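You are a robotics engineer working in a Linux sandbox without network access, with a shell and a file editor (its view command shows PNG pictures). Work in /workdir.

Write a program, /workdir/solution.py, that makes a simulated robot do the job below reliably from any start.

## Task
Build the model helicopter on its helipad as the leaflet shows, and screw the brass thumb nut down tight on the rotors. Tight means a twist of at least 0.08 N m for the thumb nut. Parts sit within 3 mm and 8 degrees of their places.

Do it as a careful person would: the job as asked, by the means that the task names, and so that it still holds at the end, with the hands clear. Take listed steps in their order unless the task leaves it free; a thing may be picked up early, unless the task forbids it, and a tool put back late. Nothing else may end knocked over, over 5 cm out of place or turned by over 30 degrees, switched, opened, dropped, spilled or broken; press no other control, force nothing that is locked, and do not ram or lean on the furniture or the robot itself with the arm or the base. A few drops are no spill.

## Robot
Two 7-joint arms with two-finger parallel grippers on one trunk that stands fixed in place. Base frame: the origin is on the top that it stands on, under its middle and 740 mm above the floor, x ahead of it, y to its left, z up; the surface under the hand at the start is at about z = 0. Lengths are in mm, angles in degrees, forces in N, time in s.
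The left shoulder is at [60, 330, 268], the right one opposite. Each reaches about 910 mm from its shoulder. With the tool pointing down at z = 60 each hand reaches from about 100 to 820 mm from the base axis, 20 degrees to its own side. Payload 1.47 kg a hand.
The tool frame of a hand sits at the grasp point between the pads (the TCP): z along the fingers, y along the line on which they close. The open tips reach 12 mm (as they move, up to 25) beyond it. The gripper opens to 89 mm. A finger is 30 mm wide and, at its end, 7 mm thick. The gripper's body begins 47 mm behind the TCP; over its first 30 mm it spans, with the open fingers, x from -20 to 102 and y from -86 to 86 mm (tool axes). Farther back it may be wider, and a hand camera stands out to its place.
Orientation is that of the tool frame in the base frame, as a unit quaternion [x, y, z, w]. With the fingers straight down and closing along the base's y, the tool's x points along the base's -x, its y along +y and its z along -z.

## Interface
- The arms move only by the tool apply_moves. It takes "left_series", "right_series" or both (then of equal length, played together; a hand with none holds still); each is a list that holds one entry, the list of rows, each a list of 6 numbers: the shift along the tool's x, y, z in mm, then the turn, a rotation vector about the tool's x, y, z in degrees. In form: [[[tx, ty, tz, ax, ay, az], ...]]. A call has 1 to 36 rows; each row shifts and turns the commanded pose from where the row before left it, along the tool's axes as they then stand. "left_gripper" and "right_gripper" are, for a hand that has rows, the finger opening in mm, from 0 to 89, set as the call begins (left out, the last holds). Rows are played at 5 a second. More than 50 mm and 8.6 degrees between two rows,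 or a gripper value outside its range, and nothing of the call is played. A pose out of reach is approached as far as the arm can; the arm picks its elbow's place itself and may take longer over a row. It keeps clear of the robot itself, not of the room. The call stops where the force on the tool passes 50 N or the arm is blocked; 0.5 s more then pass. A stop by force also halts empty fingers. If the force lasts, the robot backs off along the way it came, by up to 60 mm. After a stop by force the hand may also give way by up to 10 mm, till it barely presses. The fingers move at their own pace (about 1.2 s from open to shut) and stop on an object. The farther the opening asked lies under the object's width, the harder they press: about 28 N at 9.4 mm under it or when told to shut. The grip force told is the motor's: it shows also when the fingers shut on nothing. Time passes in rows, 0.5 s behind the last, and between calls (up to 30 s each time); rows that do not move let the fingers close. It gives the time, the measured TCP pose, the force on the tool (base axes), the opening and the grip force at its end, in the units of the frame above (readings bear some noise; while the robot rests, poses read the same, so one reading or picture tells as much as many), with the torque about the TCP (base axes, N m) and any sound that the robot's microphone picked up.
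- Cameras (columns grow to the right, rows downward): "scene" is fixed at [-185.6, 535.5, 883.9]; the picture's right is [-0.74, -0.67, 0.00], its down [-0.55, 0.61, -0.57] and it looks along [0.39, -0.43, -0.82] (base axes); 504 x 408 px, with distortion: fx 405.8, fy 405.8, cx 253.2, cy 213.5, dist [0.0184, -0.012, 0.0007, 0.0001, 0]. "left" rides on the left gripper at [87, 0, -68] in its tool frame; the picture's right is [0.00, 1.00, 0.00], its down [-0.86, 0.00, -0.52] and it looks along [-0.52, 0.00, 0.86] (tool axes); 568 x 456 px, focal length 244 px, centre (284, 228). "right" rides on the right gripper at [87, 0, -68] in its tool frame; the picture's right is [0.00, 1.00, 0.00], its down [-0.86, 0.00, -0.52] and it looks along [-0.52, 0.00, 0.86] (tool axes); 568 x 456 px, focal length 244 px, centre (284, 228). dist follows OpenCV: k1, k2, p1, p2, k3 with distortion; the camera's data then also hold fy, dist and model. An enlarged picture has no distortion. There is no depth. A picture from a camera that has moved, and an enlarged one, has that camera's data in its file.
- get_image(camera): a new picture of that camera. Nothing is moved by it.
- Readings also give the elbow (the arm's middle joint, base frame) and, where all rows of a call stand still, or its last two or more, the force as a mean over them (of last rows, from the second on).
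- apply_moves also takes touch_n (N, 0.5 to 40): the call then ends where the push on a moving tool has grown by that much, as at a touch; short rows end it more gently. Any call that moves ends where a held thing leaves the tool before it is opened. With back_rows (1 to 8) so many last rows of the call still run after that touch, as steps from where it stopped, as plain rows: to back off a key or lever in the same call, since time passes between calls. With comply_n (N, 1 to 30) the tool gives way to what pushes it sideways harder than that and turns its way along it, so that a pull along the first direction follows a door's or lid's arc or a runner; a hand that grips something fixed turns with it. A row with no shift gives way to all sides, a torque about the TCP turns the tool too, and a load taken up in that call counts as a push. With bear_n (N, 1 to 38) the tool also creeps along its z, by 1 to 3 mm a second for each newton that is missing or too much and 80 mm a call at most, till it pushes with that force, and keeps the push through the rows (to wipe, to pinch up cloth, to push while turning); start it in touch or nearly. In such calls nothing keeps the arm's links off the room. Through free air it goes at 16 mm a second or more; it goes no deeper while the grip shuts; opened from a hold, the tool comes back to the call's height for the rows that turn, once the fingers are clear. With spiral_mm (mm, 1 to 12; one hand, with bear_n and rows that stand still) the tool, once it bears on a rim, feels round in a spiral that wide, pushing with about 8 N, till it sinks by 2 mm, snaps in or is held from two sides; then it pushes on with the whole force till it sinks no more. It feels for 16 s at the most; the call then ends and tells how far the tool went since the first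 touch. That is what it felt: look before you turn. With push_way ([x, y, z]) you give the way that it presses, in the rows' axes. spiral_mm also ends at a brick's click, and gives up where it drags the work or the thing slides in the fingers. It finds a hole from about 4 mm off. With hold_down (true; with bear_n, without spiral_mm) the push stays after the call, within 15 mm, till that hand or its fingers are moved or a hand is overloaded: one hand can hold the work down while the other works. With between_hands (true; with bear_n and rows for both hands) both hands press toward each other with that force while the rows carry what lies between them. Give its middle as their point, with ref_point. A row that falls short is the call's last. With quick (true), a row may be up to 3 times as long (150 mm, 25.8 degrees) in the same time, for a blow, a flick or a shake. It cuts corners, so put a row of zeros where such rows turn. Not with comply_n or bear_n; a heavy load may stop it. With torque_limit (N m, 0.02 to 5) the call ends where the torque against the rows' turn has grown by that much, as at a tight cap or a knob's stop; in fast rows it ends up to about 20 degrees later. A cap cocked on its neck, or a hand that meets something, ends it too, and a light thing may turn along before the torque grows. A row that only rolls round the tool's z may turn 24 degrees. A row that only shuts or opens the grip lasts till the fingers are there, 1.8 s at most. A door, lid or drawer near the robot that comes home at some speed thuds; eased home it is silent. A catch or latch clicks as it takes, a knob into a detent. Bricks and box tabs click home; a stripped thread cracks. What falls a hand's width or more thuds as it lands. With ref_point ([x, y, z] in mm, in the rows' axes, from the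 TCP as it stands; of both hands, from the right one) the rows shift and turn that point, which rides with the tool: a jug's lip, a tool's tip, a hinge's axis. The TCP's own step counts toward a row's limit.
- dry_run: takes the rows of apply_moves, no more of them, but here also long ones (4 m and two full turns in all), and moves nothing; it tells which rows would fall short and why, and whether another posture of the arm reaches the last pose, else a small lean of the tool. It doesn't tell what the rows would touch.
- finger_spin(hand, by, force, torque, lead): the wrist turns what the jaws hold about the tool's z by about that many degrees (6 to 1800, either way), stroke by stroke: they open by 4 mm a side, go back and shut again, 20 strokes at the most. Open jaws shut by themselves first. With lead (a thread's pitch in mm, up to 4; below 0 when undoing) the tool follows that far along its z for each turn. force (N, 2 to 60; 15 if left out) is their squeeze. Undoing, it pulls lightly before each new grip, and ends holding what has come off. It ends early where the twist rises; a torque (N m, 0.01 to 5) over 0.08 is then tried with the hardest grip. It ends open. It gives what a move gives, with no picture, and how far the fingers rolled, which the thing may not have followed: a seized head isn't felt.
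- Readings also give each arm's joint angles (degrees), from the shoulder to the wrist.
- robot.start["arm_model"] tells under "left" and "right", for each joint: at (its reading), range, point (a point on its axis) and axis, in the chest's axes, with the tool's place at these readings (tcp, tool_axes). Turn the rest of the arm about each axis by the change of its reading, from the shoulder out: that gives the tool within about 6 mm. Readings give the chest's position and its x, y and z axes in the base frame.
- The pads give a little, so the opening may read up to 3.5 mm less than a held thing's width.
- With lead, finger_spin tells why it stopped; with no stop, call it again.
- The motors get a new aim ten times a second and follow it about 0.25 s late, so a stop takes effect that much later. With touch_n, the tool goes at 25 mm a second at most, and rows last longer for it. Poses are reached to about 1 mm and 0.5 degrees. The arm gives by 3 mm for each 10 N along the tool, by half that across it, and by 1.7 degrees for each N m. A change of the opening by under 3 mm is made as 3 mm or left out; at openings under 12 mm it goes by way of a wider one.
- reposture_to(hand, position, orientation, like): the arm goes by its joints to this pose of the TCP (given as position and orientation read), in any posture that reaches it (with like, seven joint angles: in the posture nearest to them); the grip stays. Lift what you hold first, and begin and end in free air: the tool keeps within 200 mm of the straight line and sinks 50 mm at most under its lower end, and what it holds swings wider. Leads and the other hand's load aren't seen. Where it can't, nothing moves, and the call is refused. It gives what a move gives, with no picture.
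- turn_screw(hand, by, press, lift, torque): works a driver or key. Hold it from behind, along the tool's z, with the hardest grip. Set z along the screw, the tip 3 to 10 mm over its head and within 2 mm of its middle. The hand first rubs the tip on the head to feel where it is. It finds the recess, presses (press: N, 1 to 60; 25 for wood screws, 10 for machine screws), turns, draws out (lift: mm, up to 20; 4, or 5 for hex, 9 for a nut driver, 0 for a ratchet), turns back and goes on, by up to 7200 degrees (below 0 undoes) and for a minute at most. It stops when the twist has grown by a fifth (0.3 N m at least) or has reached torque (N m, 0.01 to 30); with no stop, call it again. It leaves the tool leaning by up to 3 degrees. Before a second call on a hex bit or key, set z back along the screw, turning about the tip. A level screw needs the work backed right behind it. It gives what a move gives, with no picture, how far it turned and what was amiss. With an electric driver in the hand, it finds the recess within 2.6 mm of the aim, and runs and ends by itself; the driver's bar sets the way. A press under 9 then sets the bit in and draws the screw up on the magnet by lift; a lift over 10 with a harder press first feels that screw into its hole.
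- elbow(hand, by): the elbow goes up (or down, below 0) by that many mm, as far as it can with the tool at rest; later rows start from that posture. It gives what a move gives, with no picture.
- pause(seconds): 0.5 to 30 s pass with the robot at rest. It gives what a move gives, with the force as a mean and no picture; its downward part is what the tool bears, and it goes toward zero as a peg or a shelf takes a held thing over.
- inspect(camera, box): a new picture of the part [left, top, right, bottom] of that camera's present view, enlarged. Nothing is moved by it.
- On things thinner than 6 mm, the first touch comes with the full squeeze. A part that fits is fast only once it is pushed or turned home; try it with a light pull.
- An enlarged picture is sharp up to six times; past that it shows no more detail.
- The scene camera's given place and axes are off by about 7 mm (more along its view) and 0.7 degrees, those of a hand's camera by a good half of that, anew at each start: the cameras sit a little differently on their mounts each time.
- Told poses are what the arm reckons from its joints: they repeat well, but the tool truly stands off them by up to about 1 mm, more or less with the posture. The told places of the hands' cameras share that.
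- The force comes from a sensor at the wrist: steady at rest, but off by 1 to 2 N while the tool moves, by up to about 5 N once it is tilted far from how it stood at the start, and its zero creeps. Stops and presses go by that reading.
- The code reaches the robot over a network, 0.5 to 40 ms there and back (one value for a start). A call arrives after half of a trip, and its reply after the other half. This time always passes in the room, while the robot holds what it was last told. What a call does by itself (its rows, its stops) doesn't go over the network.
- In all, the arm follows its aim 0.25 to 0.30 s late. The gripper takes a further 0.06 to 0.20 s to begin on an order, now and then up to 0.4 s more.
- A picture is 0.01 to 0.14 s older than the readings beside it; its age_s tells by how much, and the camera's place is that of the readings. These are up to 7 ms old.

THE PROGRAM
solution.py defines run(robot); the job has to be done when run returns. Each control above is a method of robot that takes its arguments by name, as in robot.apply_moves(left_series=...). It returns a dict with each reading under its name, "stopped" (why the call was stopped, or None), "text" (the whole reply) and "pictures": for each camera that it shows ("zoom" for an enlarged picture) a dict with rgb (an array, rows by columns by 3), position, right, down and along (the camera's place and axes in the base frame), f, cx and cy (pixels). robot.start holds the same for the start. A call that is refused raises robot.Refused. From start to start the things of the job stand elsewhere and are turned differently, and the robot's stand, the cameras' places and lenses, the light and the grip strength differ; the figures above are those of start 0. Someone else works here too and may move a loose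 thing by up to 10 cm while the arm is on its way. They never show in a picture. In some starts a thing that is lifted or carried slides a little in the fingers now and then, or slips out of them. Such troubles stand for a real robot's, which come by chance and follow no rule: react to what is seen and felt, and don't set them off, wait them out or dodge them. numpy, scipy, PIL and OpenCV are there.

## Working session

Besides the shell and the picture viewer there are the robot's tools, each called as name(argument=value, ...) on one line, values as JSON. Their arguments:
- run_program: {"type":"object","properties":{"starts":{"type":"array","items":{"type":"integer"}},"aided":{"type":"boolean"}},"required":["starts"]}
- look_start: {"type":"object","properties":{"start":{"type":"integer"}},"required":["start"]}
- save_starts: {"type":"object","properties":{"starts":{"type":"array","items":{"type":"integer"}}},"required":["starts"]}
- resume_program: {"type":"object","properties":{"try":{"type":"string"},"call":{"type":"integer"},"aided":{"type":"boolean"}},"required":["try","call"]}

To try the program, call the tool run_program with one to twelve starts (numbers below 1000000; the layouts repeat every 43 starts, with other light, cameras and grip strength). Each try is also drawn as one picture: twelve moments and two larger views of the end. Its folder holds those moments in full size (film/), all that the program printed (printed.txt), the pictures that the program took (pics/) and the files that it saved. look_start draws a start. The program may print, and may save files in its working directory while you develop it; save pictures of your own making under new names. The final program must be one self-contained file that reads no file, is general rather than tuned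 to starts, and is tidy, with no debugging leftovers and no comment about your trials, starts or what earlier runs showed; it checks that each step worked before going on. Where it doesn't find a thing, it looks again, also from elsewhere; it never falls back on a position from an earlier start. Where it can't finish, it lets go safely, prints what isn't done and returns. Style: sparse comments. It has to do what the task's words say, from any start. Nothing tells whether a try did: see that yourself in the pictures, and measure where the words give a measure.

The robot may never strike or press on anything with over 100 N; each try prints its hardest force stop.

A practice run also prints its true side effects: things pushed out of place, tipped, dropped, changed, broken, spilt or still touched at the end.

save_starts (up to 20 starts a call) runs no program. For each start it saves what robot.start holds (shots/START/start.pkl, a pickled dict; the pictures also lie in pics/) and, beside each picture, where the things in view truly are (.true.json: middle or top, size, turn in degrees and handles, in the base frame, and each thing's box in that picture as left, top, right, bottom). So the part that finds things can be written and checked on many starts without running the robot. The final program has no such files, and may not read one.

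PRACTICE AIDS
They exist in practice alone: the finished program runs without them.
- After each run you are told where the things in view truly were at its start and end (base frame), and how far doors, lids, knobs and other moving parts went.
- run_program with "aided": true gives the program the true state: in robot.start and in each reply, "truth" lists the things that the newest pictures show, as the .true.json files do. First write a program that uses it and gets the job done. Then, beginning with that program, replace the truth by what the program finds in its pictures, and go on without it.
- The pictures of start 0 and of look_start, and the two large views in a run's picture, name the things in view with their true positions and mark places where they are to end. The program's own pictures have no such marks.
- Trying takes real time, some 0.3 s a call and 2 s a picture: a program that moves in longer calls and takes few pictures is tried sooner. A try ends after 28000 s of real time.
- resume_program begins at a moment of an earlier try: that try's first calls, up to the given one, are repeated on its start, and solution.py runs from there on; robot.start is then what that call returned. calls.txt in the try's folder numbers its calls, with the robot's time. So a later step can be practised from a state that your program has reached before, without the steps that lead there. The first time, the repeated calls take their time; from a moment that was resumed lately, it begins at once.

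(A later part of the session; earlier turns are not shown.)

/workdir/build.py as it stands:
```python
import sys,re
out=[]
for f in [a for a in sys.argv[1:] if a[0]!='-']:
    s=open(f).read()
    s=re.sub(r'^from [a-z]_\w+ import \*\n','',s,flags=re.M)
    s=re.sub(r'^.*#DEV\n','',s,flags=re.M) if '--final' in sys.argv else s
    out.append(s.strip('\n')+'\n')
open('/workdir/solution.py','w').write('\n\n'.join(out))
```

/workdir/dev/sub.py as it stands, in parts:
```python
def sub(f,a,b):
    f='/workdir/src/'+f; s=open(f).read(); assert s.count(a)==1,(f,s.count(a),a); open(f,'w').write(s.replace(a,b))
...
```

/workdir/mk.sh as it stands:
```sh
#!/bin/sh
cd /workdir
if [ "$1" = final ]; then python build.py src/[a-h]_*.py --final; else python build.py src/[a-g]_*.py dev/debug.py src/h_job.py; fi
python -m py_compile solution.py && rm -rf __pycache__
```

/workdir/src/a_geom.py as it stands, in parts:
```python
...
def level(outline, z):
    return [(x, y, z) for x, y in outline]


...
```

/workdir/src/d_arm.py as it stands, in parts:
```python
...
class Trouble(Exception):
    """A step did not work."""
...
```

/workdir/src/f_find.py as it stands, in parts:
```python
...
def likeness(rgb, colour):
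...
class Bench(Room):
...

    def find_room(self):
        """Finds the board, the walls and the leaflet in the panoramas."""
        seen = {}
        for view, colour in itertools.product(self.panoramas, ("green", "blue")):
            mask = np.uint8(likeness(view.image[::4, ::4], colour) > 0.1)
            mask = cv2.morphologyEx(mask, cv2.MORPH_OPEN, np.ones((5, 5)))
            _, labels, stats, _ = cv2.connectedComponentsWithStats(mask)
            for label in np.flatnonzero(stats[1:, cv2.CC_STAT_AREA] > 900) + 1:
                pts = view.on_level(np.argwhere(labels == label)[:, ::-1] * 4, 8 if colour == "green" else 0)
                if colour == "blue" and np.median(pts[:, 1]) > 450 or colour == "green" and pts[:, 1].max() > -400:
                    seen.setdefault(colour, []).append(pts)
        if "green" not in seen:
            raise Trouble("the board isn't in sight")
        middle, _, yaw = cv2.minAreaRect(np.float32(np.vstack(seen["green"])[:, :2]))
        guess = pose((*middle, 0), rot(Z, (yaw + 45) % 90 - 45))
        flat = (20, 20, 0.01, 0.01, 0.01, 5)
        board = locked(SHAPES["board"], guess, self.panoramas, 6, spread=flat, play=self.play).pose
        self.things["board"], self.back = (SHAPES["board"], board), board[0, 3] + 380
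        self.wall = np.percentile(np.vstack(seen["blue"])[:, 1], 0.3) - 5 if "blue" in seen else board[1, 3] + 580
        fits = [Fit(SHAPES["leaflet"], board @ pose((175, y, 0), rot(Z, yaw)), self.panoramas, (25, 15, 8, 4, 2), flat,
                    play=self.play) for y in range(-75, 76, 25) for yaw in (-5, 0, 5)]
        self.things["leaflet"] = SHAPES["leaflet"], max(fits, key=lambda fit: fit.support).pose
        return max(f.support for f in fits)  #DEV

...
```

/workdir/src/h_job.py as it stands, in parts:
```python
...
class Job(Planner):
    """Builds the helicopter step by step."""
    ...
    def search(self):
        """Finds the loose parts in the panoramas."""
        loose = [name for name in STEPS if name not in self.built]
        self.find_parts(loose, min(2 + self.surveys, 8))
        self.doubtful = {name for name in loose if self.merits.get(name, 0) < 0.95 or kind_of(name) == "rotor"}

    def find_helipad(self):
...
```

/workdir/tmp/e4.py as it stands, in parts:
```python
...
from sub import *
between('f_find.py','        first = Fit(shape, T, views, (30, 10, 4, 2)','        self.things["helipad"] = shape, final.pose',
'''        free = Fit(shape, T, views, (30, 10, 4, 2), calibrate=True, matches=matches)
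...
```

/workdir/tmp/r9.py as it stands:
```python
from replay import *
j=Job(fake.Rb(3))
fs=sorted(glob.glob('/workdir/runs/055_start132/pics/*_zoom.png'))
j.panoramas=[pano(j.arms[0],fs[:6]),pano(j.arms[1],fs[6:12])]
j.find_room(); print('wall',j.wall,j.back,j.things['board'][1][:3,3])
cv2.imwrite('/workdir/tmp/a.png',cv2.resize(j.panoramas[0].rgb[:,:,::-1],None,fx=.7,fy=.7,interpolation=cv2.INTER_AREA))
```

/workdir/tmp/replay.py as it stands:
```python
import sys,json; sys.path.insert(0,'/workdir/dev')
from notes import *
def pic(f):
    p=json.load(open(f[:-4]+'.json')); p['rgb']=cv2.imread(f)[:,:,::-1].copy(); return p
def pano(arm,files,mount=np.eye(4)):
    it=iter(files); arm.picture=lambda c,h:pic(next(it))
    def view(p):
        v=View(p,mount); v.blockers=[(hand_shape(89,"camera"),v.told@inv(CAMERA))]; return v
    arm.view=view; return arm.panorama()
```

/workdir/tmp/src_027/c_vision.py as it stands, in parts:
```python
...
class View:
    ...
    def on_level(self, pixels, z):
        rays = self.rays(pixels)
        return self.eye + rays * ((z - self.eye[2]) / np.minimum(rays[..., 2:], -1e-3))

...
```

```bash
cd /workdir; cat src/e_room.py; cd tmp; python r9.py
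```

```text
from d_arm import *


# The room kept, on the way through the air, in the order of Room.spare.
MARGINS = (12, 10, 10, 8, 12, 18)


def ball_gap(a, b):
    return (np.linalg.norm(a[:, None, :3] - b[:, :3], axis=2) - a[:, None, 3] - b[:, 3]).min()


def sighting(point, distance, yaw, lean, aside=0):
    """A tool pose from which the camera has the point in the field that the hand leaves free."""
    R = rot(Z, yaw) @ rot(Y, lean) @ DOWN
    return pose(point - R @ (rot(X, aside) @ rot(Y, -15) @ Z * distance + CAMERA[:3, 3]), R)


class Room:
    """What stands where, and how the arms get about without meeting it."""

    def __init__(self, robot):
        readings = dict(robot.start)
        self.arms = [Arm(robot, side, readings) for side in ("left", "right")]
        self.things, self.plinths = {}, [(PLINTH, pose(arm.base * (1, 1, 0))) for arm in self.arms]
        self.wall = max(510, np.max(self.arms[0].balls(self.arms[0].joints) @ (0, 1, 0, 1)) + 10)
        self.back, self.floor = 640, 122
        self.chance = np.random.default_rng(0)

    def other(self, arm):
        return self.arms[arm is self.arms[0]]

    def standing(self, *without):
        return [thing for name, thing in self.things.items() if name not in without]

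    def obstacles(self, *without):
        return [TABLE, TRUNK] + self.plinths + self.standing(*without)

    def arm_gaps(self, arm, q, idle):
        """The room to spare between the arm and the idle arm, itself, the walls and the things."""
        own, other = arm.balls(q), self.other(arm).balls(idle)
        things = min(np.min(shape.distance(apply(inv(T), own[9:21, :3])) - own[9:21, 3])
                     for shape, T in [TABLE, TRUNK] + self.standing())
        return np.array([min(ball_gap(own[9:], other[3:]), ball_gap(own[9:21], other[:3])),
                         min(ball_gap(own[15:], own[3:9]), ball_gap(own[15:21], own[:3])),
                         ball_gap(own[11:15], own[23:]), np.min((self.back, self.wall) - own[3:, :2] - own[3:, 3:]),
                         things])

    def posture(self, arm, T, near=None):
        """A clear posture for a tool pose, or None; with near, one that follows on from those joint angles."""
        options = arm.postures(T) if near is None else (arm.solve(T, near, held) for held in (2, None))
        idle = self.other(arm).rest
        return next((q for q in options if q is not None and self.arm_gaps(arm, q, idle).min() > 15), None)

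    def hand_gap(self, T, opening, load, enough=30):
        """The room to spare round a hand and its load on their way through the air."""
        bodies = [(hand_shape(round(opening)), T)] + ([(load[0], T @ load[1])] if load else [])
        return min(min(gap(shape, P, self.obstacles(), enough), apply(P, shape.points)[:, 2].min() - self.floor + 18)
                   for shape, P in bodies)

    def spare(self, arm, q):
        hand = self.hand_gap(arm.forward(q)[0], arm.width, arm.load)
        return np.r_[self.arm_gaps(arm, q, self.other(arm).joints), hand]

    def stops(self, arm, start, q):
        """Postures that a way might lead through: the two ends, these raised, tucked-in ones, and others by chance."""
        middle = np.r_[(start[0] + q[0]) / 2, -25, 0, 105, (start[4] + q[4]) / 2, 100, (start[6] + q[6]) / 2]
        raised = [arm.solve(shifted(arm.forward(end)[0], Z * by), end) for end in (start, q) for by in (70, 160)]
        yield [start, q, arm.rest, middle] + [stop for stop in raised if stop is not None]
        yield [np.r_[slew, -50, 0, 132, 0, 106, middle[6]] for slew in np.linspace(start[0], q[0], 4)]
        for wider in (0.5, 1, 1.5):
            stops = start + self.chance.uniform(0, 1, (60, 1)) * (q - start)
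            stops += wider * self.chance.normal(0, (30, 20, 30, 20, 30, 25, 0), stops.shape)
            stops = np.clip(stops, arm.range[:, 0] + 12, arm.range[:, 1] - 12)
            yield [stop for stop in stops if 30 < stop[3] < 165 and np.all(arm.forward(stop)[1][3:, ::2] > (0, 250))]

    def route(self, arm, q):
        """The stops on the shortest clear way to a posture."""
        def clear(joints):
            needed = [spare + 0.2 * np.abs(joints - end).max() for end, spare in ends]
            return np.all(self.spare(arm, joints) >= np.min([MARGINS, *needed], 0))

        @functools.lru_cache(maxsize=None)
        def passable(i, j):
            shares = np.linspace(0, 1, int(np.abs(stops[j] - stops[i]).max() / 6) + 3)[1:-1]
            return all(clear(stops[i] + (stops[j] - stops[i]) * share) for share in self.chance.permutation(shares))

        ends, stops = [(end, self.spare(arm, end) - 4) for end in (arm.joints, q)], []
        for more in self.stops(arm, arm.joints, q):
            stops += filter(clear, more)
            lengths = np.abs(np.array(stops)[:, None] - stops).max(2) + 50
            for _ in range(400):
                after, way = dijkstra(lengths, indices=1, return_predecessors=True)[1], [0]
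                while after[way[-1]] >= 0:
                    way.append(after[way[-1]])
                if way[-1] != 1:
                    break
                blocked = next((leg for leg in zip(way, way[1:]) if not passable(*sorted(leg))), None)
                if blocked is None:
                    return [stops[i] for i in way[1:-1]]
                lengths[blocked] = lengths[blocked[::-1]] = 0
        raise NoWay(f"no clear way for the {arm.side} arm")

    def travel(self, arm, q, goal=None):
        for stop in self.route(arm, q):
            arm.swing(stop)
        arm.swing(q, goal)

    def retire(self, arm):
        if np.abs(arm.joints - arm.rest)[[1, 3]].max() > 8:
            self.travel(arm, arm.rest)

    def go(self, arm, T, q):
        self.retire(self.other(arm))
        self.travel(arm, q, T)

    def in_sight(self, arm, q, pts, without):
        """The share of the points that no arm or thing hides from the camera."""
        eye = apply(arm.forward(q)[0], CAMERA[:3, 3])
        balls = np.vstack([arm.balls(q)[:18], self.other(arm).balls(self.other(arm).rest)])
        t = np.clip((balls[:, :3] - eye) @ (pts - eye).T / np.sum((pts - eye) ** 2, 1), 0, 1)
        hidden = (np.linalg.norm(eye + t[..., None] * (pts - eye) - balls[:, None, :3], axis=2) < balls[:, 3:]).any(0)
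        for shape, T in self.standing("board", *without):
            hidden |= shape.hides(apply(inv(T), pts), apply(inv(T), eye))
        return 1 - hidden.mean()

    def observe(self, pts, name=None, earlier=(), arms=None, leans=(15, 0, -12, 35), yaws=range(0, 360, 45)):
        """A view of some points, taken from a direction well apart from those of the earlier views."""
        middle = (pts.min(0) + pts.max(0)) / 2
        distance = np.clip(2 * np.linalg.norm(pts - middle, axis=1).max(), 225, 330)
        options = []
        for arm, yaw, lean, aside in itertools.product(arms or self.arms, yaws, leans, (0, -22, 22)):
            T = sighting(middle, distance, yaw, lean, aside)
            apart = min([angle(apply(T, CAMERA[:3, 3]) - middle, view.eye - middle) for view in earlier] + [38])
            way = np.linalg.norm(T[:3, 3] - arm.tool[:3, 3]) + np.linalg.norm(rotvec(arm.tool.T @ T))
            options.append((way + 25 * (38 - apart) + 2 * abs(aside) + 2 * abs(lean - 8), len(options), arm, T))
        found = []
        for cost, index, arm, T in sorted(options):
            if found and cost > min(found)[0] or len(found) > 15:
                break
            q = self.posture(arm, T) if self.hand_gap(T, arm.width, arm.load) > 20 else None
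            if q is not None:
                cost += 300 * (q[5] < 0) + 1500 * (1 - self.in_sight(arm, q, pts[::len(pts) // 40 + 1], [name]))
                found.append((cost + 0.5 * np.abs(q - arm.joints).max(), index, arm, T, q))
        for _, _, arm, T, q in sorted(found):
            try:
                self.go(arm, T, q)
                return arm.look(pts, 25)
            except Trouble:
                continue
        raise Trouble("no place to look from")
wall 448.9126978337327 714.0949552197662 [334.09 151.9    0.  ]
```

```bash
cd /workdir; ls -t tmp | head -20; ls runs | tail -80 | tr '\n' ' '; cat dev/sub.py; sed -n 300,380p src/h_job.py
```

```text
a.png
r9.py
replay.py
r8.py
probe_behind.py
r7.py
r5.py
r6.py
r4.py
r3.py
r2.py
probe_drop.py
r1.py
probe_rec.py
q20.py
q21.py
probe_flip.py
o.txt
n.txt
q19.py
029_start8 030_start10 030_start6 030_start8 030_start9 031_start8 032_start8 033_start12 033_start13 033_start14 033_start15 033_start16 033_start17 034_start12 035_start12 036_start12 037_start12 037_start15 037_start16 037_start18 037_start19 037_start20 038_start21 038_start22 038_start23 038_start24 038_start25 038_start26 039_start22 039_start24 039_start27 039_start28 039_start29 039_start30 040_start31 040_start32 040_start33 040_start34 040_start35 040_start36 041_start37 041_start38 041_start39 041_start40 041_start41 041_start42 043_start0 044_start42 044_start53 044_start55 044_start63 044_start67 044_start80 045_start53 046_start10 046_start53 047_start10 047_start53 048_start49 048_start51 048_start62 048_start71 048_start82 048_start83 049_start86 049_start89 050_start86 050_start88 051_start87 051_start90 051_start91 052_start93 053_start93 054_start93 055_start129 055_start130 055_start131 055_start132 055_start133 055_start134 def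 sub(f,a,b):
    f='/workdir/src/'+f; s=open(f).read(); assert s.count(a)==1,(f,s.count(a),a); open(f,'w').write(s.replace(a,b))
def between(f,a,b,new):
    f='/workdir/src/'+f; s=open(f).read(); assert s.count(a)==1,(f,s.count(a),a); i=s.index(a); j=s.index(b,i+1) if b else len(s); open(f,'w').write(s[:i]+new+s[j:])
            del views[:-1]
            return other

        rigid = tuple(part for part in self.built if part in RIGID)
        shape, T, pivot = assembly(rigid), self.things["helipad"][1], on_helipad(name) * (1, 1, 0)
        level = turned(T, apply(T, pivot), swing(T[:3, 2], self.anchor[:3, 2]))
        level = shifted(level, Z * (apply(self.anchor, pivot) - apply(T, pivot))[2])
        options = dict(others=self.standing("board", *rigid), pivot=pivot)
        sliding, ways = (5, 5, 0.6, 0.25, 0.25, 3), (0 * X, X, -X, Y, -Y)
        fit = Fit(shape, level, views, (2.5, 1.5, 1, 0.8), sliding, **options)
        # It may have been pushed, or have rocked on the board's edge.
        fit = bettered([shifted(level, 5 * way) for way in ways], sliding)
        fit = bettered([turned(fit.pose, apply(fit.pose, pivot), rot(way, 2)) for way in ways], (5, 5, 3, 3, 3, 3))
        note(self, "pad", shape, fit, views[-1:], T)  #DEV
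        if fit.supports[-1:] < [0.35]:
            self.doubtful.add("helipad")
            raise Trouble("the helipad has moved")
        self.move_helipad(shifted(fit.pose, -fit.offsets[-1]))
        if STEPS[name][0] == "boom":
            shape, T = self.things["boom"]
            fit = Fit(shape, T, views[-1:], (4, 2.5, 1.5, 1, 0.8), (0.4, 0.4, 0.1, 0.3, 0.3, 3),
                      others=self.standing("board", "boom"), pivot=np.array([50, 0, 0]))
            note(self, "boom", "boom", fit, views[-1:], T)  #DEV
            if fit.support < 0.45 and fit.seen > 30:
                self.doubtful.add("boom")
                raise Trouble("the boom isn't where it was")
            self.put("boom", fit.pose)

    def lower(self, name, arm, goal):
        """Feels its way down to a goal from just over the pins; tells whether the part went home."""
        def height():
            return (arm.tool - goal)[:3, 3] @ seat[:3, 2]

        seat, depth = self.seat(name), STEPS[name][2]
        beyond, push = (1.5, 4) if name in OVERHANGING else (5, 6)
        for along, across, turn in NUDGES:
            T = shifted(turned(goal, seat[:3, 3], rot(seat[:3, 2], turn)), hand_axes(goal) @ (along, across, 0))
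            if along or across or turn:
                arm.move(shifted(T, seat[:3, 2] * (height() + 1)), 2)
            arm.move(shifted(T, seat[:3, 2] * -beyond), 3, touch_n=push)
            say("  lower %.1f" % height(), arm.read("ft_force"), (arm.tool - goal)[:2, 3].round(1), (arm.readings["stopped"] or "no stop")[:16])  #DEV
            if arm.holding and 10.5 < height() < depth - 2.5:  # caught on the mast's shoulder
                arm.feel(-seat[:3, 2])
                say("  feel %.1f" % height(), (arm.tool - goal)[:2, 3].round(1), arm.readings["stopped"])  #DEV
            if not arm.holding:
                raise Trouble(f"the {name} has slipped out")
            if height() < 1.8:
                return True
            if height() > depth - 2.5:
                break
        arm.move(shifted(goal, seat[:3, 2] * (depth + 4)), 5)
        return False

    def mount(self, name, arm, symmetry):
        """Sets the held part on its pins or on the mast, and lets go."""
        def goal(height=0, standoff=0):
            return self.seat(name) @ pose((standoff, 0, height)) @ symmetry @ inv(arm.load[1])

        def look():
            self.check_hold(name, arm)
            views.append(self.model_view(name, arm))
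            self.fit_helipad(name, views)

        depth, standoff, views = STEPS[name][2], STANDOFF.get(name, 0), []
        self.approach(arm, goal(), self.hover(goal(0, standoff), self.seat(name)[:3, 2], depth + 50, arm.load))
        look()
        with self.attempting(arm, goal()):
            for attempt, (along, across) in enumerate(PROBES):
                if attempt < 2:
                    self.guarded(arm, goal(depth + 8, standoff))
                    look()
                probe = hand_axes(arm.tool) @ (along, across, 0)
                T = shifted(goal(depth + 3), probe)
                stopped = arm.move(T, 10, touch_n=4)
                error = (T - arm.tool)[:3, 3] * (1, 1, 0)
                say(" try", attempt, error.round(1), stopped and stopped[:60])  #DEV
                if not arm.holding:
                    raise Trouble(f"the {name} has slipped out")
                if stopped or np.linalg.norm(error) > 3.5:
                    arm.move(goal(depth + 8, standoff), 5)
                elif self.lower(name, arm, shifted(goal(), probe + error / 2)):
```

View /workdir/tmp/a.png

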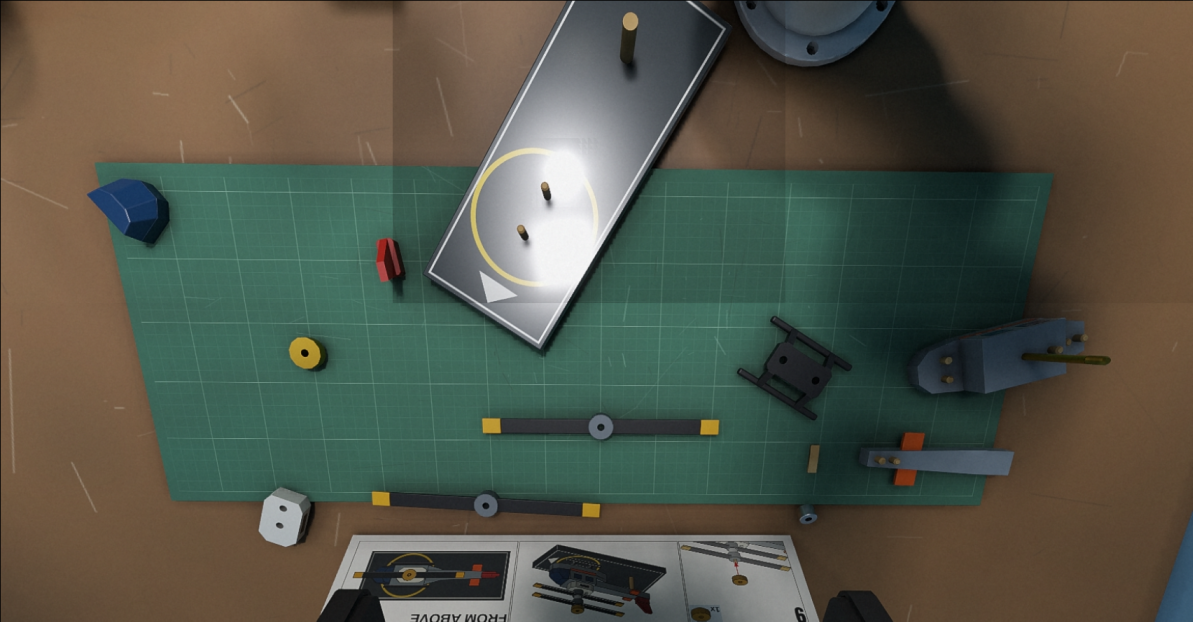

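```bash
cd /workdir; python - <<'E'
import sys; sys.path.insert(0,'dev')
from sub import *
sub('f_find.py','''        seen = {}
        for view, colour in itertools.product(self.panoramas, ("green", "blue")):
            mask = np.uint8(likeness(view.image[::4, ::4], colour) > 0.1)
            mask = cv2.morphologyEx(mask, cv2.MORPH_OPEN, np.ones((5, 5)))
            _, labels, stats, _ = cv2.connectedComponentsWithStats(mask)
            for label in np.flatnonzero(stats[1:, cv2.CC_STAT_AREA] > 900) + 1:
                pts = view.on_level(np.argwhere(labels == label)[:, ::-1] * 4, 8 if colour == "green" else 0)
                if colour == "blue" and np.median(pts[:, 1]) > 450 or colour == "green" and pts[:, 1].max() > -400:
                    seen.setdefault(colour, []).append(pts)
        if "green" not in seen:
            raise Trouble("the board isn't in sight")
        middle, _, yaw = cv2.minAreaRect(np.float32(np.vstack(seen["green"])[:, :2]))
''','''        green = [pts for pts in self.expanses("green", 8) if pts[:, 1].max() > -400]
        if not green:
            raise Trouble("the board isn't in sight")
        middle, _, yaw = cv2.minAreaRect(np.float32(np.vstack(green)[:, :2]))
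''')
sub('f_find.py','''        self.wall = np.percentile(np.vstack(seen["blue"])[:, 1], 0.3) - 5 if "blue" in seen else board[1, 3] + 580
''','''        # Grey things look blue in the shade too, so only what lies well beyond the board counts as the wall.
        feet = [np.percentile(pts[:, 1], 0.3) - 5 for pts in self.expanses("blue", 0)]
        self.wall = min([y for y in feet if 530 < y - board[1, 3] < 660], default=board[1, 3] + 580)
''')
sub('f_find.py','''    def find_room(self):
''','''    def expanses(self, colour, level):
        """The large areas of a colour in the panoramas, each as points on a level."""
        for view in self.panoramas:
            mask = np.uint8(likeness(view.image[::4, ::4], colour) > 0.1)
            mask = cv2.morphologyEx(mask, cv2.MORPH_OPEN, np.ones((5, 5)))
            _, labels, stats, _ = cv2.connectedComponentsWithStats(mask)
            for label in np.flatnonzero(stats[1:, cv2.CC_STAT_AREA] > 900) + 1:
                yield view.on_level(np.argwhere(labels == label)[:, ::-1] * 4, level)

    def find_room(self):
''')
E
cat dev/notes.py | head -30; ./mk.sh; cd tmp; cat > r10.py <<'E'
from replay import *
import time
j=Job(fake.Rb(3))
fs=sorted(glob.glob('/workdir/runs/055_start132/pics/*_zoom.png'))
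j.panoramas=[pano(j.arms[0],fs[:6]),pano(j.arms[1],fs[6:12])]
j.find_room(); print('wall',j.wall,j.back,j.things['board'][1][:3,3])
j.surveys=1
j.find_helipad(); j.play=1.5; j.search()
for k,v in j.things.items(): print(k,v[1][:3,3].round(0),round(j.merits.get(k,0),2), [ (round(f.support,2),round(f.tint,2)) for f in j.last.get(k,[])[:2]])
E
python r10.py
```

```text
import sys; sys.path[:0]=['/workdir/dev','/workdir/src']
import pickle,glob,time
from h_job import *
import h_job,fake
from mont import mont
np.set_printoptions(precision=2,suppress=True,linewidth=200)
_src=open('/workdir/dev/debug.py').read(); exec(_src[_src.index('def overlay'):_src.index('def note')]); exec(_src[_src.index('def desc'):_src.index('def checkpoint')])
h_job.say=print; h_job.note=lambda *a,**k:0; h_job.desc=desc
def rundir(run): return (glob.glob(f'/workdir/runs/{run}')+glob.glob(f'/workdir/runs/{run}*'))[0]
def unview(d):
    v=View(dict(rgb=cv2.imdecode(d['png'],1),f=d['f'],cx=d['c'][0]+.5,cy=d['c'][1]+.5,position=d['told'][:3,3],right=d['told'][:3,0],down=d['told'][:3,1],along=d['told'][:3,2]))
    v.camera=d['camera']; v.blockers=[(SHAPES[b] if isinstance(b,str) else hand_shape(b,"camera"),T) for b,T in d['blockers']]; return v
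def load(run,n,start=0):
    d=pickle.load(open(rundir(run)+f'/n/{n:03d}.pkl','rb')); j=Job(fake.Rb(start)); j.wall=d['wall']; j.built=d['built']; j.play=.5
    for k,T in d['things'].items(): j.put(k,T)
    j.anchor=j.things['helipad'][1]; j.back=j.things['board'][1][0,3]+385
    if 'cabin' in j.built: j.floor=62
    for a in j.arms: a.swing(a.rest)
    return j,d,[unview(v) for v in d['views']]
def find(run,pat):
    import re
    return [int(l.split()[0][1:]) for l in open(rundir(run)+'/log.txt') if l[0]=='#' and re.search(pat,l)]
wall 731.8972537538891 714.0949552197662 [334.09 151.9    0.  ]
board [334. 152.   0.] 0 []
leaflet [510. 144.   0.] 0 []
helipad [192. 148.   6.] 0 []
rotor [399. 174.   8.] 1.01 [(np.float64(0.76), np.float64(0.68)), (np.float64(0.68), np.float64(0.68))]
second rotor [472.  69.   8.] 1.07 [(np.float64(0.84), np.float64(0.62)), (np.float64(0.84), np.float64(0.62))]
boom [431. 479.  10.] 1.05 [(np.float64(0.86), np.float64(0.65)), (np.float64(0.86), np.float64(0.65))]
gear [351. 344.   8.] 0.96 [(np.float64(0.75), np.float64(0.54)), (np.float64(0.6), np.float64(0.5))]
cowl [ 487. -122.    5.] 1.12 [(np.float64(0.89), np.float64(0.76)), (np.float64(0.89), np.float64(0.76))]
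canopy [ 225. -194.    8.] 1.08 [(np.float64(0.83), np.float64(0.66)), (np.float64(0.83), np.float64(0.66))]
fin [265.   1.   8.] 1.19 [(np.float64(0.92), np.float64(0.73)), (np.float64(0.67), np.float64(0.68))]
nut [338. -77.   8.] 1.14 [(np.float64(0.88), np.float64(0.71)), (np.float64(0.87), np.float64(0.71))]
cabin [339. 509.   8.] 1.0 [(np.float64(0.82), np.float64(0.43)), (np.float64(0.66), np.float64(0.46))]
spacer [532. 369.  10.] 1.02 [(np.float64(0.73), np.float64(0.96)), (np.float64(0.73), np.float64(0.95))]
```

```bash
cd /workdir/tmp; nproc; cat > r11.py <<'E'
from replay import *
import multiprocessing as mp, os
def one(d):
    try:
        j=Job(fake.Rb(3))
        fs=sorted(glob.glob(d+'/pics/*_zoom.png'))
        if len(fs)<12: return d,'few'
        j.panoramas=[pano(j.arms[0],fs[:6]),pano(j.arms[1],fs[6:12])]
        s=j.find_room()
        b=j.things['board'][1]
        feet=[round(np.percentile(p[:,1],.3)-5-b[1,3]) for p in j.expanses('blue',0)]
        return os.path.basename(d),round(j.wall),round(j.wall-b[1,3]),b[:2,3].round(0),round(s,2),feet
    except Exception as e: return d,repr(e)
ds=[d for d in sorted(glob.glob('/workdir/runs/0*')) if int(os.path.basename(d)[:3])>=37]
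with mp.Pool(4) as p:
    for r in p.imap(one,ds): print(*r,flush=True)
E
timeout 550 python r11.py
```

```text
2
037_start12 548 600 [285. -52.] 0.78 [600]
037_start15 499 613 [ 318. -113.] 0.78 [613]
037_start16 644 585 [329.  59.] 0.87 [585]
037_start18 644 584 [334.  60.] 0.66 [584]
037_start19 496 597 [ 323. -101.] 0.65 [597]
037_start20 605 644 [265. -39.] 0.47 [644]
038_start21 692 593 [316.  99.] 0.87 [593]
038_start22 598 593 [335.   5.] 0.69 [593, 34]
038_start23 643 591 [317.  52.] 0.55 [591]
038_start24 589 584 [335.   5.] 0.9 [584]
038_start25 709 611 [338.  98.] 0.7 [611]
038_start26 599 589 [279.  10.] 0.64 [589]
039_start22 598 594 [335.   4.] 0.72 [594, 36]
039_start24 589 584 [335.   5.] 0.9 [584]
039_start27 500 581 [329. -81.] 0.82 [581]
039_start28 533 572 [337. -39.] 0.87 [572]
039_start29 589 591 [289.  -2.] 0.62 [591]
039_start30 486 589 [ 318. -104.] 0.77 [589]
040_start31 700 586 [320. 114.] 0.89 [586]
040_start32 539 589 [321. -49.] 0.62 [589]
040_start33 638 580 [331.  58.] 0.88 []
040_start34 495 576 [289. -81.] 0.86 [576]
040_start35 549 613 [318. -65.] 0.79 [613]
040_start36 602 597 [282.   5.] 0.7 [597, -15]
041_start37 587 585 [325.   2.] 0.85 [585, 20]
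041_start38 548 594 [334. -46.] 0.49 [594, 27]
041_start39 547 590 [337. -42.] 0.89 [590]
041_start40 596 607 [322. -11.] 0.83 [607]
041_start41 649 595 [330.  54.] 0.8 [595]
041_start42 686 583 [284. 103.] 0.82 [583]
/workdir/runs/043_start0 few
044_start42 686 584 [284. 103.] 0.82 [584]
044_start53 591 579 [285.  13.] 0.81 [579]
044_start55 547 595 [277. -49.] 0.7 [595]
044_start63 599 644 [263. -45.] 0.56 [644]
044_start67 596 591 [336.   5.] 0.92 [591]
044_start80 583 589 [326.  -6.] 0.86 [589]
045_start53 724 580 [199. 144.] 0.35 [27, -461]
046_start10 594 585 [286.   9.] 0.77 [585]
046_start53 591 578 [285.  13.] 0.81 [578]
047_start10 594 586 [286.   9.] 0.77 [586]
047_start53 591 578 [285.  12.] 0.81 [578]
048_start49 502 593 [328. -90.] 0.84 [593]
048_start51 535 573 [283. -39.] 0.79 [573]
048_start62 494 593 [325. -99.] 0.88 [593]
048_start71 551 586 [328. -36.] 0.87 [586]
048_start82 541 584 [339. -42.] 0.87 [584]
048_start83 600 609 [328.  -9.] 0.77 [609]
049_start86 708 581 [271. 127.] 0.8 [581]
049_start89 739 580 [336. 159.] 0.89 []
050_start86 708 581 [271. 127.] 0.78 [581]
050_start88 551 585 [328. -34.] 0.88 [585]
051_start87 599 596 [285.   3.] 0.66 [596]
051_start90 694 571 [333. 123.] 0.88 [571]
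051_start91 597 576 [330.  20.] 0.87 [576]
052_start93 549 576 [329. -27.] 0.87 [576]
053_start93 549 576 [329. -27.] 0.87 [576]
054_start93 549 577 [328. -27.] 0.87 [577]
055_start129 695 573 [267. 123.] 0.8 [573]
055_start130 594 587 [284.   7.] 0.75 [587]
055_start131 541 578 [330. -37.] 0.71 [578]
055_start132 732 580 [334. 152.] 0.74 [297]
055_start133 695 572 [334. 123.] 0.79 [572]
055_start134 594 577 [337.  18.] 0.84 [577, 60]
```

```bash
cd /workdir; ./mk.sh final; awk 'length>120' solution.py; grep -n "DEV\|say(\|note(\|open(\|pickle" solution.py; wc -l solution.py; diff final_v1.py solution.py; cp solution.py final_v2.py
```

```text
2111 solution.py
1156,1159c1156,1158
<     def find_room(self):
<         """Finds the board, the walls and the leaflet in the panoramas."""
<         seen = {}
<         for view, colour in itertools.product(self.panoramas, ("green", "blue")):
---
>     def expanses(self, colour, level):
>         """The large areas of a colour in the panoramas, each as points on a level."""
>         for view in self.panoramas:
1164,1167c1163,1168
<                 pts = view.on_level(np.argwhere(labels == label)[:, ::-1] * 4, 8 if colour == "green" else 0)
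<                 if colour == "blue" and np.median(pts[:, 1]) > 450 or colour == "green" and pts[:, 1].max() > -400:
<                     seen.setdefault(colour, []).append(pts)
<         if "green" not in seen:
---
>                 yield view.on_level(np.argwhere(labels == label)[:, ::-1] * 4, level)
> 
>     def find_room(self):
>         """Finds the board, the walls and the leaflet in the panoramas."""
>         green = [pts for pts in self.expanses("green", 8) if pts[:, 1].max() > -400]
>         if not green:
1169c1170
<         middle, _, yaw = cv2.minAreaRect(np.float32(np.vstack(seen["green"])[:, :2]))
---
>         middle, _, yaw = cv2.minAreaRect(np.float32(np.vstack(green)[:, :2]))
1174c1175,1177
<         self.wall = np.percentile(np.vstack(seen["blue"])[:, 1], 0.3) - 5 if "blue" in seen else board[1, 3] + 580
---
>         # Grey things look blue in the shade too, so only what lies well beyond the board counts as the wall.
>         feet = [np.percentile(pts[:, 1], 0.3) - 5 for pts in self.expanses("blue", 0)]
>         self.wall = min([y for y in feet if 530 < y - board[1, 3] < 660], default=board[1, 3] + 580)
```

run_program(starts=[132,175,136,138,139,140])

```text
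start 132: the program ran to its end; ended at 807 s after 528 calls; force stops 0; side effects: none; picture: runs/056_start132/film.png
truly, at the start (base frame, mm): helipad middle [191.0, 150.0, 34.0], turned -32.0 degrees; landing gear middle [350.0, 343.0, 16.0], turned 60.0 degrees; cabin middle [337.0, 507.0, 63.0], turned -75.0 degrees; canopy middle [227.0, -191.0, 21.0], turned 128.0 degrees; tail boom middle [428.0, 477.0, 22.0], turned 88.0 degrees; tail fin middle [267.0, 4.0, 25.0], turned -170.0 degrees; engine cowl middle [489.0, -118.0, 13.0], turned -24.0 degrees; rotor middle [400.0, 175.0, 15.0], turned -90.0 degrees; rotor middle [473.0, 71.0, 15.0], turned 87.0 degrees; rotor spacer middle [484.0, 371.0, 9.0], turned -4.0 degrees; thumb nut middle [339.0, -74.0, 15.0], turned 138.0 degrees; helicopter leaflet middle [604.0, 150.0, 133.0], turned -90.0 degrees; helicopter project board middle [335.0, 155.0, 6.0], turned -90.0 degrees
truly, at the end (base frame, mm): helipad middle [191.0, 150.0, 35.0], turned -34.0 degrees; landing gear middle [233.0, 122.0, 33.0], turned -34.0 degrees; cabin middle [234.0, 120.0, 95.0], turned -33.0 degrees; canopy middle [274.0, 95.0, 70.0], turned -33.0 degrees; tail boom middle [150.0, 176.0, 74.0], turned -34.0 degrees; tail fin middle [104.0, 207.0, 92.0], turned -34.0 degrees; engine cowl middle [228.0, 124.0, 90.0], turned -33.0 degrees; rotor middle [231.0, 122.0, 105.0], turned 147.0 degrees; rotor middle [230.0, 122.0, 131.0], turned 148.0 degrees; rotor spacer middle [230.0, 122.0, 118.0], turned -176.0 degrees; thumb nut middle [230.0, 122.0, 145.0], turned 104.0 degrees
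the gear isn't where it was; trying again
The helicopter is built and its nut is tight.

start 175: the program ran to its end; ended at 841 s after 543 calls; force stops 0; side effects: none; picture: runs/056_start175/film.png
truly, at the start (base frame, mm): helipad middle [191.0, 150.0, 34.0], turned -32.0 degrees; landing gear middle [350.0, 343.0, 16.0], turned 60.0 degrees; cabin middle [337.0, 507.0, 63.0], turned -75.0 degrees; canopy middle [227.0, -191.0, 21.0], turned 128.0 degrees; tail boom middle [428.0, 477.0, 22.0], turned 88.0 degrees; tail fin middle [267.0, 4.0, 25.0], turned -170.0 degrees; engine cowl middle [489.0, -118.0, 13.0], turned -24.0 degrees; rotor middle [400.0, 175.0, 15.0], turned -90.0 degrees; rotor middle [473.0, 71.0, 15.0], turned 87.0 degrees; rotor spacer middle [484.0, 371.0, 9.0], turned -4.0 degrees; thumb nut middle [339.0, -74.0, 15.0], turned 138.0 degrees; helicopter leaflet middle [604.0, 150.0, 133.0], turned -90.0 degrees; helicopter project board middle [335.0, 155.0, 6.0], turned -90.0 degrees
truly, at the end (base frame, mm): helipad middle [191.0, 150.0, 35.0], turned -32.0 degrees; landing gear middle [234.0, 123.0, 33.0], turned -32.0 degrees; cabin middle [234.0, 122.0, 95.0], turned -31.0 degrees; canopy middle [275.0, 97.0, 70.0], turned -31.0 degrees; tail boom middle [149.0, 176.0, 74.0], turned -33.0 degrees; tail fin middle [103.0, 205.0, 92.0], turned -33.0 degrees; engine cowl middle [229.0, 125.0, 90.0], turned -31.0 degrees; rotor middle [231.0, 123.0, 131.0], turned 148.0 degrees; rotor middle [231.0, 123.0, 105.0], turned 147.0 degrees; rotor spacer middle [231.0, 123.0, 118.0], turned -172.0 degrees; thumb nut middle [230.0, 123.0, 145.0], turned 151.0 degrees
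the cabin didn't come up with the hand; trying again
the boom didn't come up with the hand; trying again
The helicopter is built and its nut is tight.

start 136: the program ran to its end; ended at 816 s after 514 calls; force stops 0; side effects: none; picture: runs/056_start136/film.png
truly, at the start (base frame, mm): helipad middle [183.0, -39.0, 35.0], turned 84.0 degrees; landing gear middle [223.0, 172.0, 16.0], turned -86.0 degrees; cabin middle [252.0, 267.0, 63.0], turned 170.0 degrees; canopy middle [301.0, -429.0, 16.0], turned -156.0 degrees; tail boom middle [424.0, 313.0, 20.0], turned -152.0 degrees; tail fin middle [212.0, -367.0, 25.0], turned -40.0 degrees; engine cowl middle [458.0, -268.0, 16.0], turned 73.0 degrees; rotor middle [407.0, -36.0, 15.0], turned -123.0 degrees; rotor middle [406.0, -263.0, 15.0], turned -86.0 degrees; rotor spacer middle [332.0, 112.0, 14.0], turned -143.0 degrees; thumb nut middle [470.0, -191.0, 15.0], turned 174.0 degrees; helicopter leaflet middle [608.0, -65.0, 133.0], turned -92.0 degrees; helicopter project board middle [326.0, -27.0, 6.0], turned -86.0 degrees
truly, at the end (base frame, mm): helipad middle [183.0, -39.0, 35.0], turned 85.0 degrees; landing gear middle [188.0, 12.0, 32.0], turned -95.0 degrees; cabin middle [182.0, 14.0, 95.0], turned 86.0 degrees; canopy middle [188.0, 61.0, 69.0], turned 86.0 degrees; tail boom middle [174.0, -87.0, 75.0], turned 84.0 degrees; tail fin middle [166.0, -141.0, 93.0], turned 84.0 degrees; engine cowl middle [181.0, 8.0, 89.0], turned 86.0 degrees; rotor middle [180.0, 11.0, 104.0], turned -94.0 degrees; rotor middle [178.0, 11.0, 130.0], turned 87.0 degrees; rotor spacer middle [179.0, 11.0, 117.0], turned 94.0 degrees; thumb nut middle [177.0, 11.0, 144.0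], turned -93.0 degrees
The helicopter is built and its nut is tight.

start 138: the program ran to its end; ended at 760 s after 466 calls; force stops 0; side effects: none; picture: runs/056_start138/film.png
truly, at the start (base frame, mm): helipad middle [258.0, -50.0, 37.0], turned -89.0 degrees; landing gear middle [185.0, 226.0, 16.0], turned -176.0 degrees; cabin middle [232.0, 329.0, 63.0], turned 140.0 degrees; canopy middle [253.0, -237.0, 21.0], turned -72.0 degrees; tail boom middle [361.0, 309.0, 20.0], turned 98.0 degrees; tail fin middle [217.0, -321.0, 25.0], turned -171.0 degrees; engine cowl middle [422.0, -219.0, 16.0], turned -63.0 degrees; rotor middle [421.0, 17.0, 15.0], turned 91.0 degrees; rotor middle [321.0, -392.0, 15.0], turned -165.0 degrees; rotor spacer middle [319.0, 118.0, 14.0], turned -78.0 degrees; thumb nut middle [349.0, -50.0, 15.0], turned 78.0 degrees; helicopter leaflet middle [599.0, -28.0, 133.0], turned -93.0 degrees; helicopter project board middle [326.0, -49.0, 6.0], turned -89.0 degrees
truly, at the end (base frame, mm): helipad middle [258.0, -50.0, 37.0], turned -89.0 degrees; landing gear middle [259.0, -100.0, 34.0], turned -89.0 degrees; cabin middle [258.0, -103.0, 96.0], turned -88.0 degrees; canopy middle [259.0, -150.0, 70.0], turned -88.0 degrees; tail boom middle [256.0, -1.0, 77.0], turned -89.0 degrees; tail fin middle [255.0, 53.0, 97.0], turned -89.0 degrees; engine cowl middle [258.0, -96.0, 91.0], turned -89.0 degrees; rotor middle [258.0, -100.0, 106.0], turned 92.0 degrees; rotor middle [258.0, -100.0, 132.0], turned 92.0 degrees; rotor spacer middle [258.0, -100.0, 119.0], turned 137.0 degrees; thumb nut middle [258.0, -100.0, 146.0], turned 33.0 degrees
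The helicopter is built and its nut is tight.

start 139: the program ran to its end; ended at 1021 s after 661 calls; force stops 0; side effects: none; picture: runs/056_start139/film.png
truly, at the start (base frame, mm): helipad middle [166.0, -7.0, 37.0], turned -105.0 degrees; landing gear middle [245.0, 273.0, 16.0], turned 18.0 degrees; cabin middle [212.0, 385.0, 63.0], turned 21.0 degrees; canopy middle [186.0, -203.0, 21.0], turned -92.0 degrees; tail boom middle [392.0, 270.0, 23.0], turned -92.0 degrees; engine cowl middle [339.0, -159.0, 16.0], turned -5.0 degrees; rotor middle [450.0, 42.0, 11.0], turned -94.0 degrees; rotor middle [396.0, -311.0, 15.0], turned 44.0 degrees; rotor spacer middle [334.0, 162.0, 14.0], turned -178.0 degrees; thumb nut middle [279.0, -344.0, 15.0], turned 57.0 degrees; helicopter leaflet middle [559.0, 13.0, 133.0], turned -91.0 degrees; helicopter project board middle [288.0, 12.0, 6.0], turned -92.0 degrees
truly, at the end (base frame, mm): helipad middle [166.0, -7.0, 37.0], turned -105.0 degrees; landing gear middle [153.0, -56.0, 33.0], turned 75.0 degrees; cabin middle [152.0, -58.0, 96.0], turned -104.0 degrees; canopy middle [141.0, -103.0, 69.0], turned -104.0 degrees; tail boom middle [179.0, 40.0, 77.0], turned -106.0 degrees; engine cowl middle [154.0, -52.0, 91.0], turned -104.0 degrees; rotor middle [153.0, -55.0, 132.0], turned -104.0 degrees; rotor middle [153.0, -55.0, 106.0], turned 74.0 degrees; rotor spacer middle [153.0, -55.0, 119.0], turned -142.0 degrees; thumb nut middle [153.0, -55.0, 146.0], turned -29.0 degrees
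the right arm was stopped: stopped (right hand): the held thing left the tool; trying again
the left arm can't get down there; trying again
the right arm can't get down there; trying again
the left arm was stopped: stopped (left hand): the held thing left the tool; trying again
The helicopter is built and its nut is tight.

start 140: the program ran to its end; ended at 767 s after 492 calls; force stops 0; side effects: none; picture: runs/056_start140/film.png
truly, at the start (base frame, mm): helipad middle [267.0, -45.0, 37.0], turned -90.0 degrees; landing gear middle [205.0, 165.0, 16.0], turned 36.0 degrees; cabin middle [306.0, 322.0, 63.0], turned -60.0 degrees; canopy middle [231.0, -238.0, 21.0], turned -119.0 degrees; tail boom middle [469.0, 287.0, 20.0], turned 143.0 degrees; tail fin middle [286.0, -230.0, 25.0], turned -3.0 degrees; engine cowl middle [454.0, -300.0, 16.0], turned 102.0 degrees; rotor middle [389.0, -50.0, 15.0], turned 78.0 degrees; rotor middle [400.0, -285.0, 15.0], turned -90.0 degrees; rotor spacer middle [383.0, 197.0, 14.0], turned 81.0 degrees; thumb nut middle [336.0, -277.0, 15.0], turned -107.0 degrees; helicopter project board middle [335.0, -45.0, 6.0], turned -90.0 degrees; helicopter leaflet middle [604.0, -38.0, 133.0], turned -87.0 degrees
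truly, at the end (base frame, mm): helipad middle [267.0, -45.0, 37.0], turned -90.0 degrees; landing gear middle [267.0, -95.0, 34.0], turned 90.0 degrees; cabin middle [267.0, -98.0, 96.0], turned -89.0 degrees; canopy middle [268.0, -145.0, 70.0], turned -89.0 degrees; tail boom middle [266.0, 4.0, 77.0], turned -90.0 degrees; tail fin middle [266.0, 58.0, 97.0], turned -90.0 degrees; engine cowl middle [266.0, -91.0, 91.0], turned -90.0 degrees; rotor middle [267.0, -95.0, 106.0], turned 91.0 degrees; rotor middle [267.0, -94.0, 132.0], turned -91.0 degrees; rotor spacer middle [267.0, -94.0, 119.0], turned 56.0 degrees; thumb nut middle [267.0, -95.0, 146.0], turned 167.0 degrees
The helicopter is built and its nut is tight.
```

View /workdir/runs/056_start139/film.png

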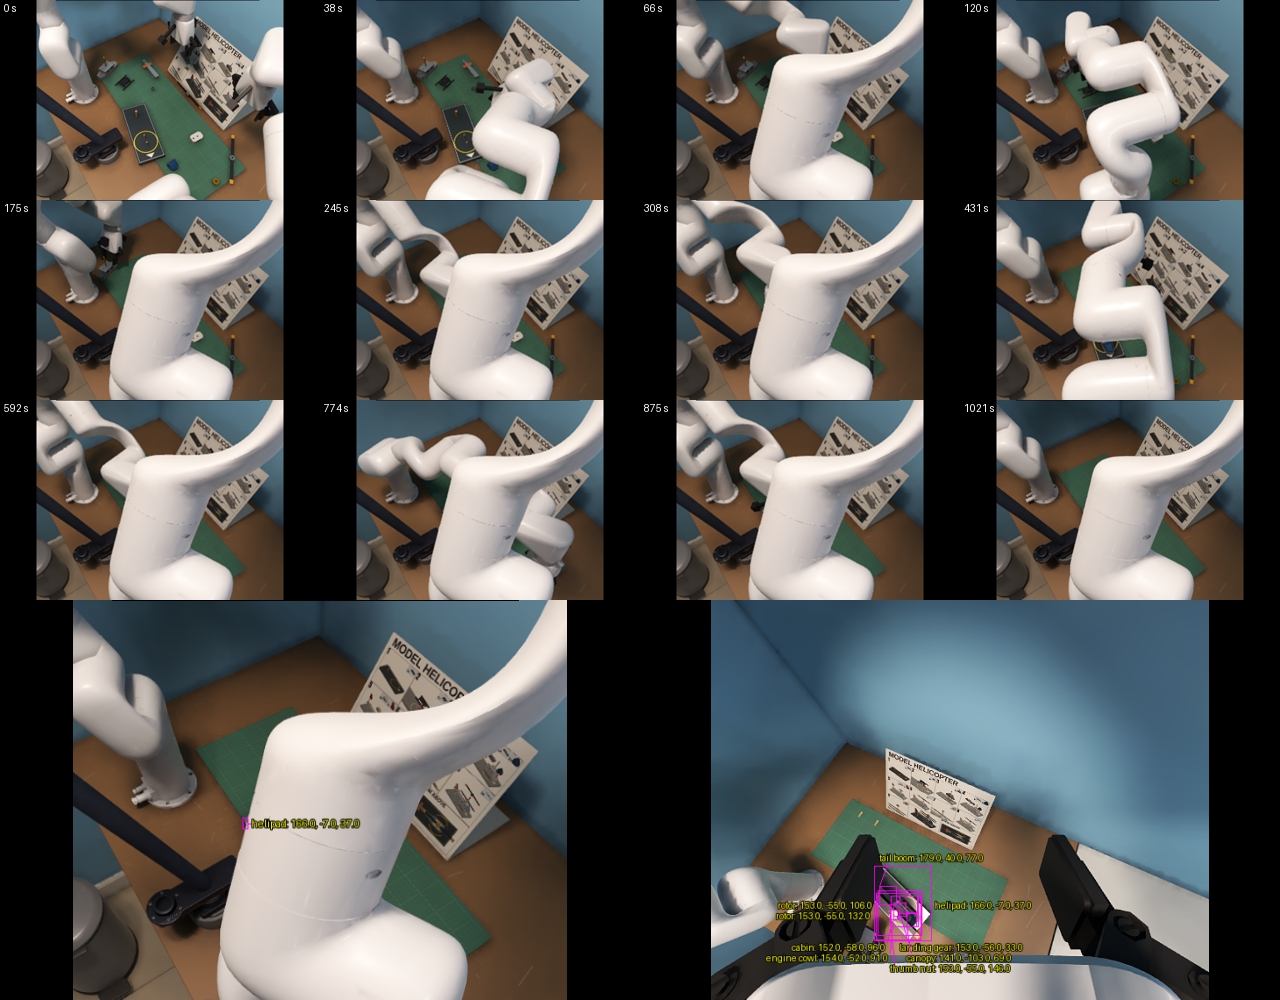

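```bash
cd /workdir; ls runs/056_start139 runs/056_start139/film; ls runs/056_start139/pics | wc -l; ls runs/056_start139/pics | tail -8; tail -5 runs/056_start139/calls.txt; grep -n "finger_spin" runs/056_start*/calls.txt | cut -c1-260
```

```text
runs/056_start139:
calls.txt
film
film.png
pics
printed.txt
solution.py

runs/056_start139/film:
00_0s.png
01_38s.png
02_66s.png
03_120s.png
04_175s.png
05_245s.png
06_308s.png
07_431s.png
08_592s.png
09_774s.png
10_875s.png
11_1021s.png
320
702_zoom.json
702_zoom.png
705_zoom.json
705_zoom.png
708_zoom.json
708_zoom.png
711_zoom.json
711_zoom.png
656 1015.0 s pause
657 1015.0 s inspect
658 1016.9 s pause
659 1018.6 s reposture_to
660 1021.0 s reposture_to
runs/056_start132/calls.txt:501:501 663.4 s finger_spin
runs/056_start132/calls.txt:503:503 714.7 s finger_spin
runs/056_start132/calls.txt:505:505 773.4 s finger_spin
runs/056_start136/calls.txt:485:485 665.1 s finger_spin
runs/056_start136/calls.txt:487:487 717.2 s finger_spin
runs/056_start136/calls.txt:489:489 768.6 s finger_spin
runs/056_start136/calls.txt:491:491 781.7 s finger_spin
runs/056_start138/calls.txt:438:438 612.0 s finger_spin
runs/056_start138/calls.txt:440:440 664.5 s finger_spin
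runs/056_start138/calls.txt:442:442 724.9 s finger_spin
runs/056_start139/calls.txt:633:633 875.2 s finger_spin
runs/056_start139/calls.txt:635:635 927.3 s finger_spin
runs/056_start139/calls.txt:637:637 987.6 s finger_spin
runs/056_start140/calls.txt:464:464 623.7 s finger_spin
runs/056_start140/calls.txt:466:466 675.8 s finger_spin
runs/056_start140/calls.txt:468:468 735.6 s finger_spin
runs/056_start175/calls.txt:514:514 694.0 s finger_spin
runs/056_start175/calls.txt:516:516 744.7 s finger_spin
runs/056_start175/calls.txt:518:518 795.9 s finger_spin
runs/056_start175/calls.txt:520:520 809.2 s finger_spin
```

```bash
cd /workdir; cat > tmp/last.py <<'E'
import sys,glob,cv2,numpy as np
rows=[]
for d in sys.argv[1:]:
    fs=sorted(glob.glob(f'/workdir/runs/{d}/pics/*_zoom.png'),key=lambda f:int(f.split('/')[-1].split('_')[0]))[-6:]
    ims=[]
    for f in fs[::2]+fs[-1:]:
        im=cv2.imread(f); s=min(380/im.shape[1],300/im.shape[0]); im=cv2.resize(im,None,fx=s,fy=s,interpolation=cv2.INTER_AREA)
        c=np.zeros((300,380,3),np.uint8); c[:im.shape[0],:im.shape[1]]=im; cv2.putText(c,d[4:],(4,16),0,.5,(0,255,255),1); ims.append(c)
    rows.append(np.hstack(ims))
cv2.imwrite('/workdir/tmp/a.png',np.vstack(rows))
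E
python tmp/last.py 056_start139 056_start136 056_start175
```

```text
(no output)
```

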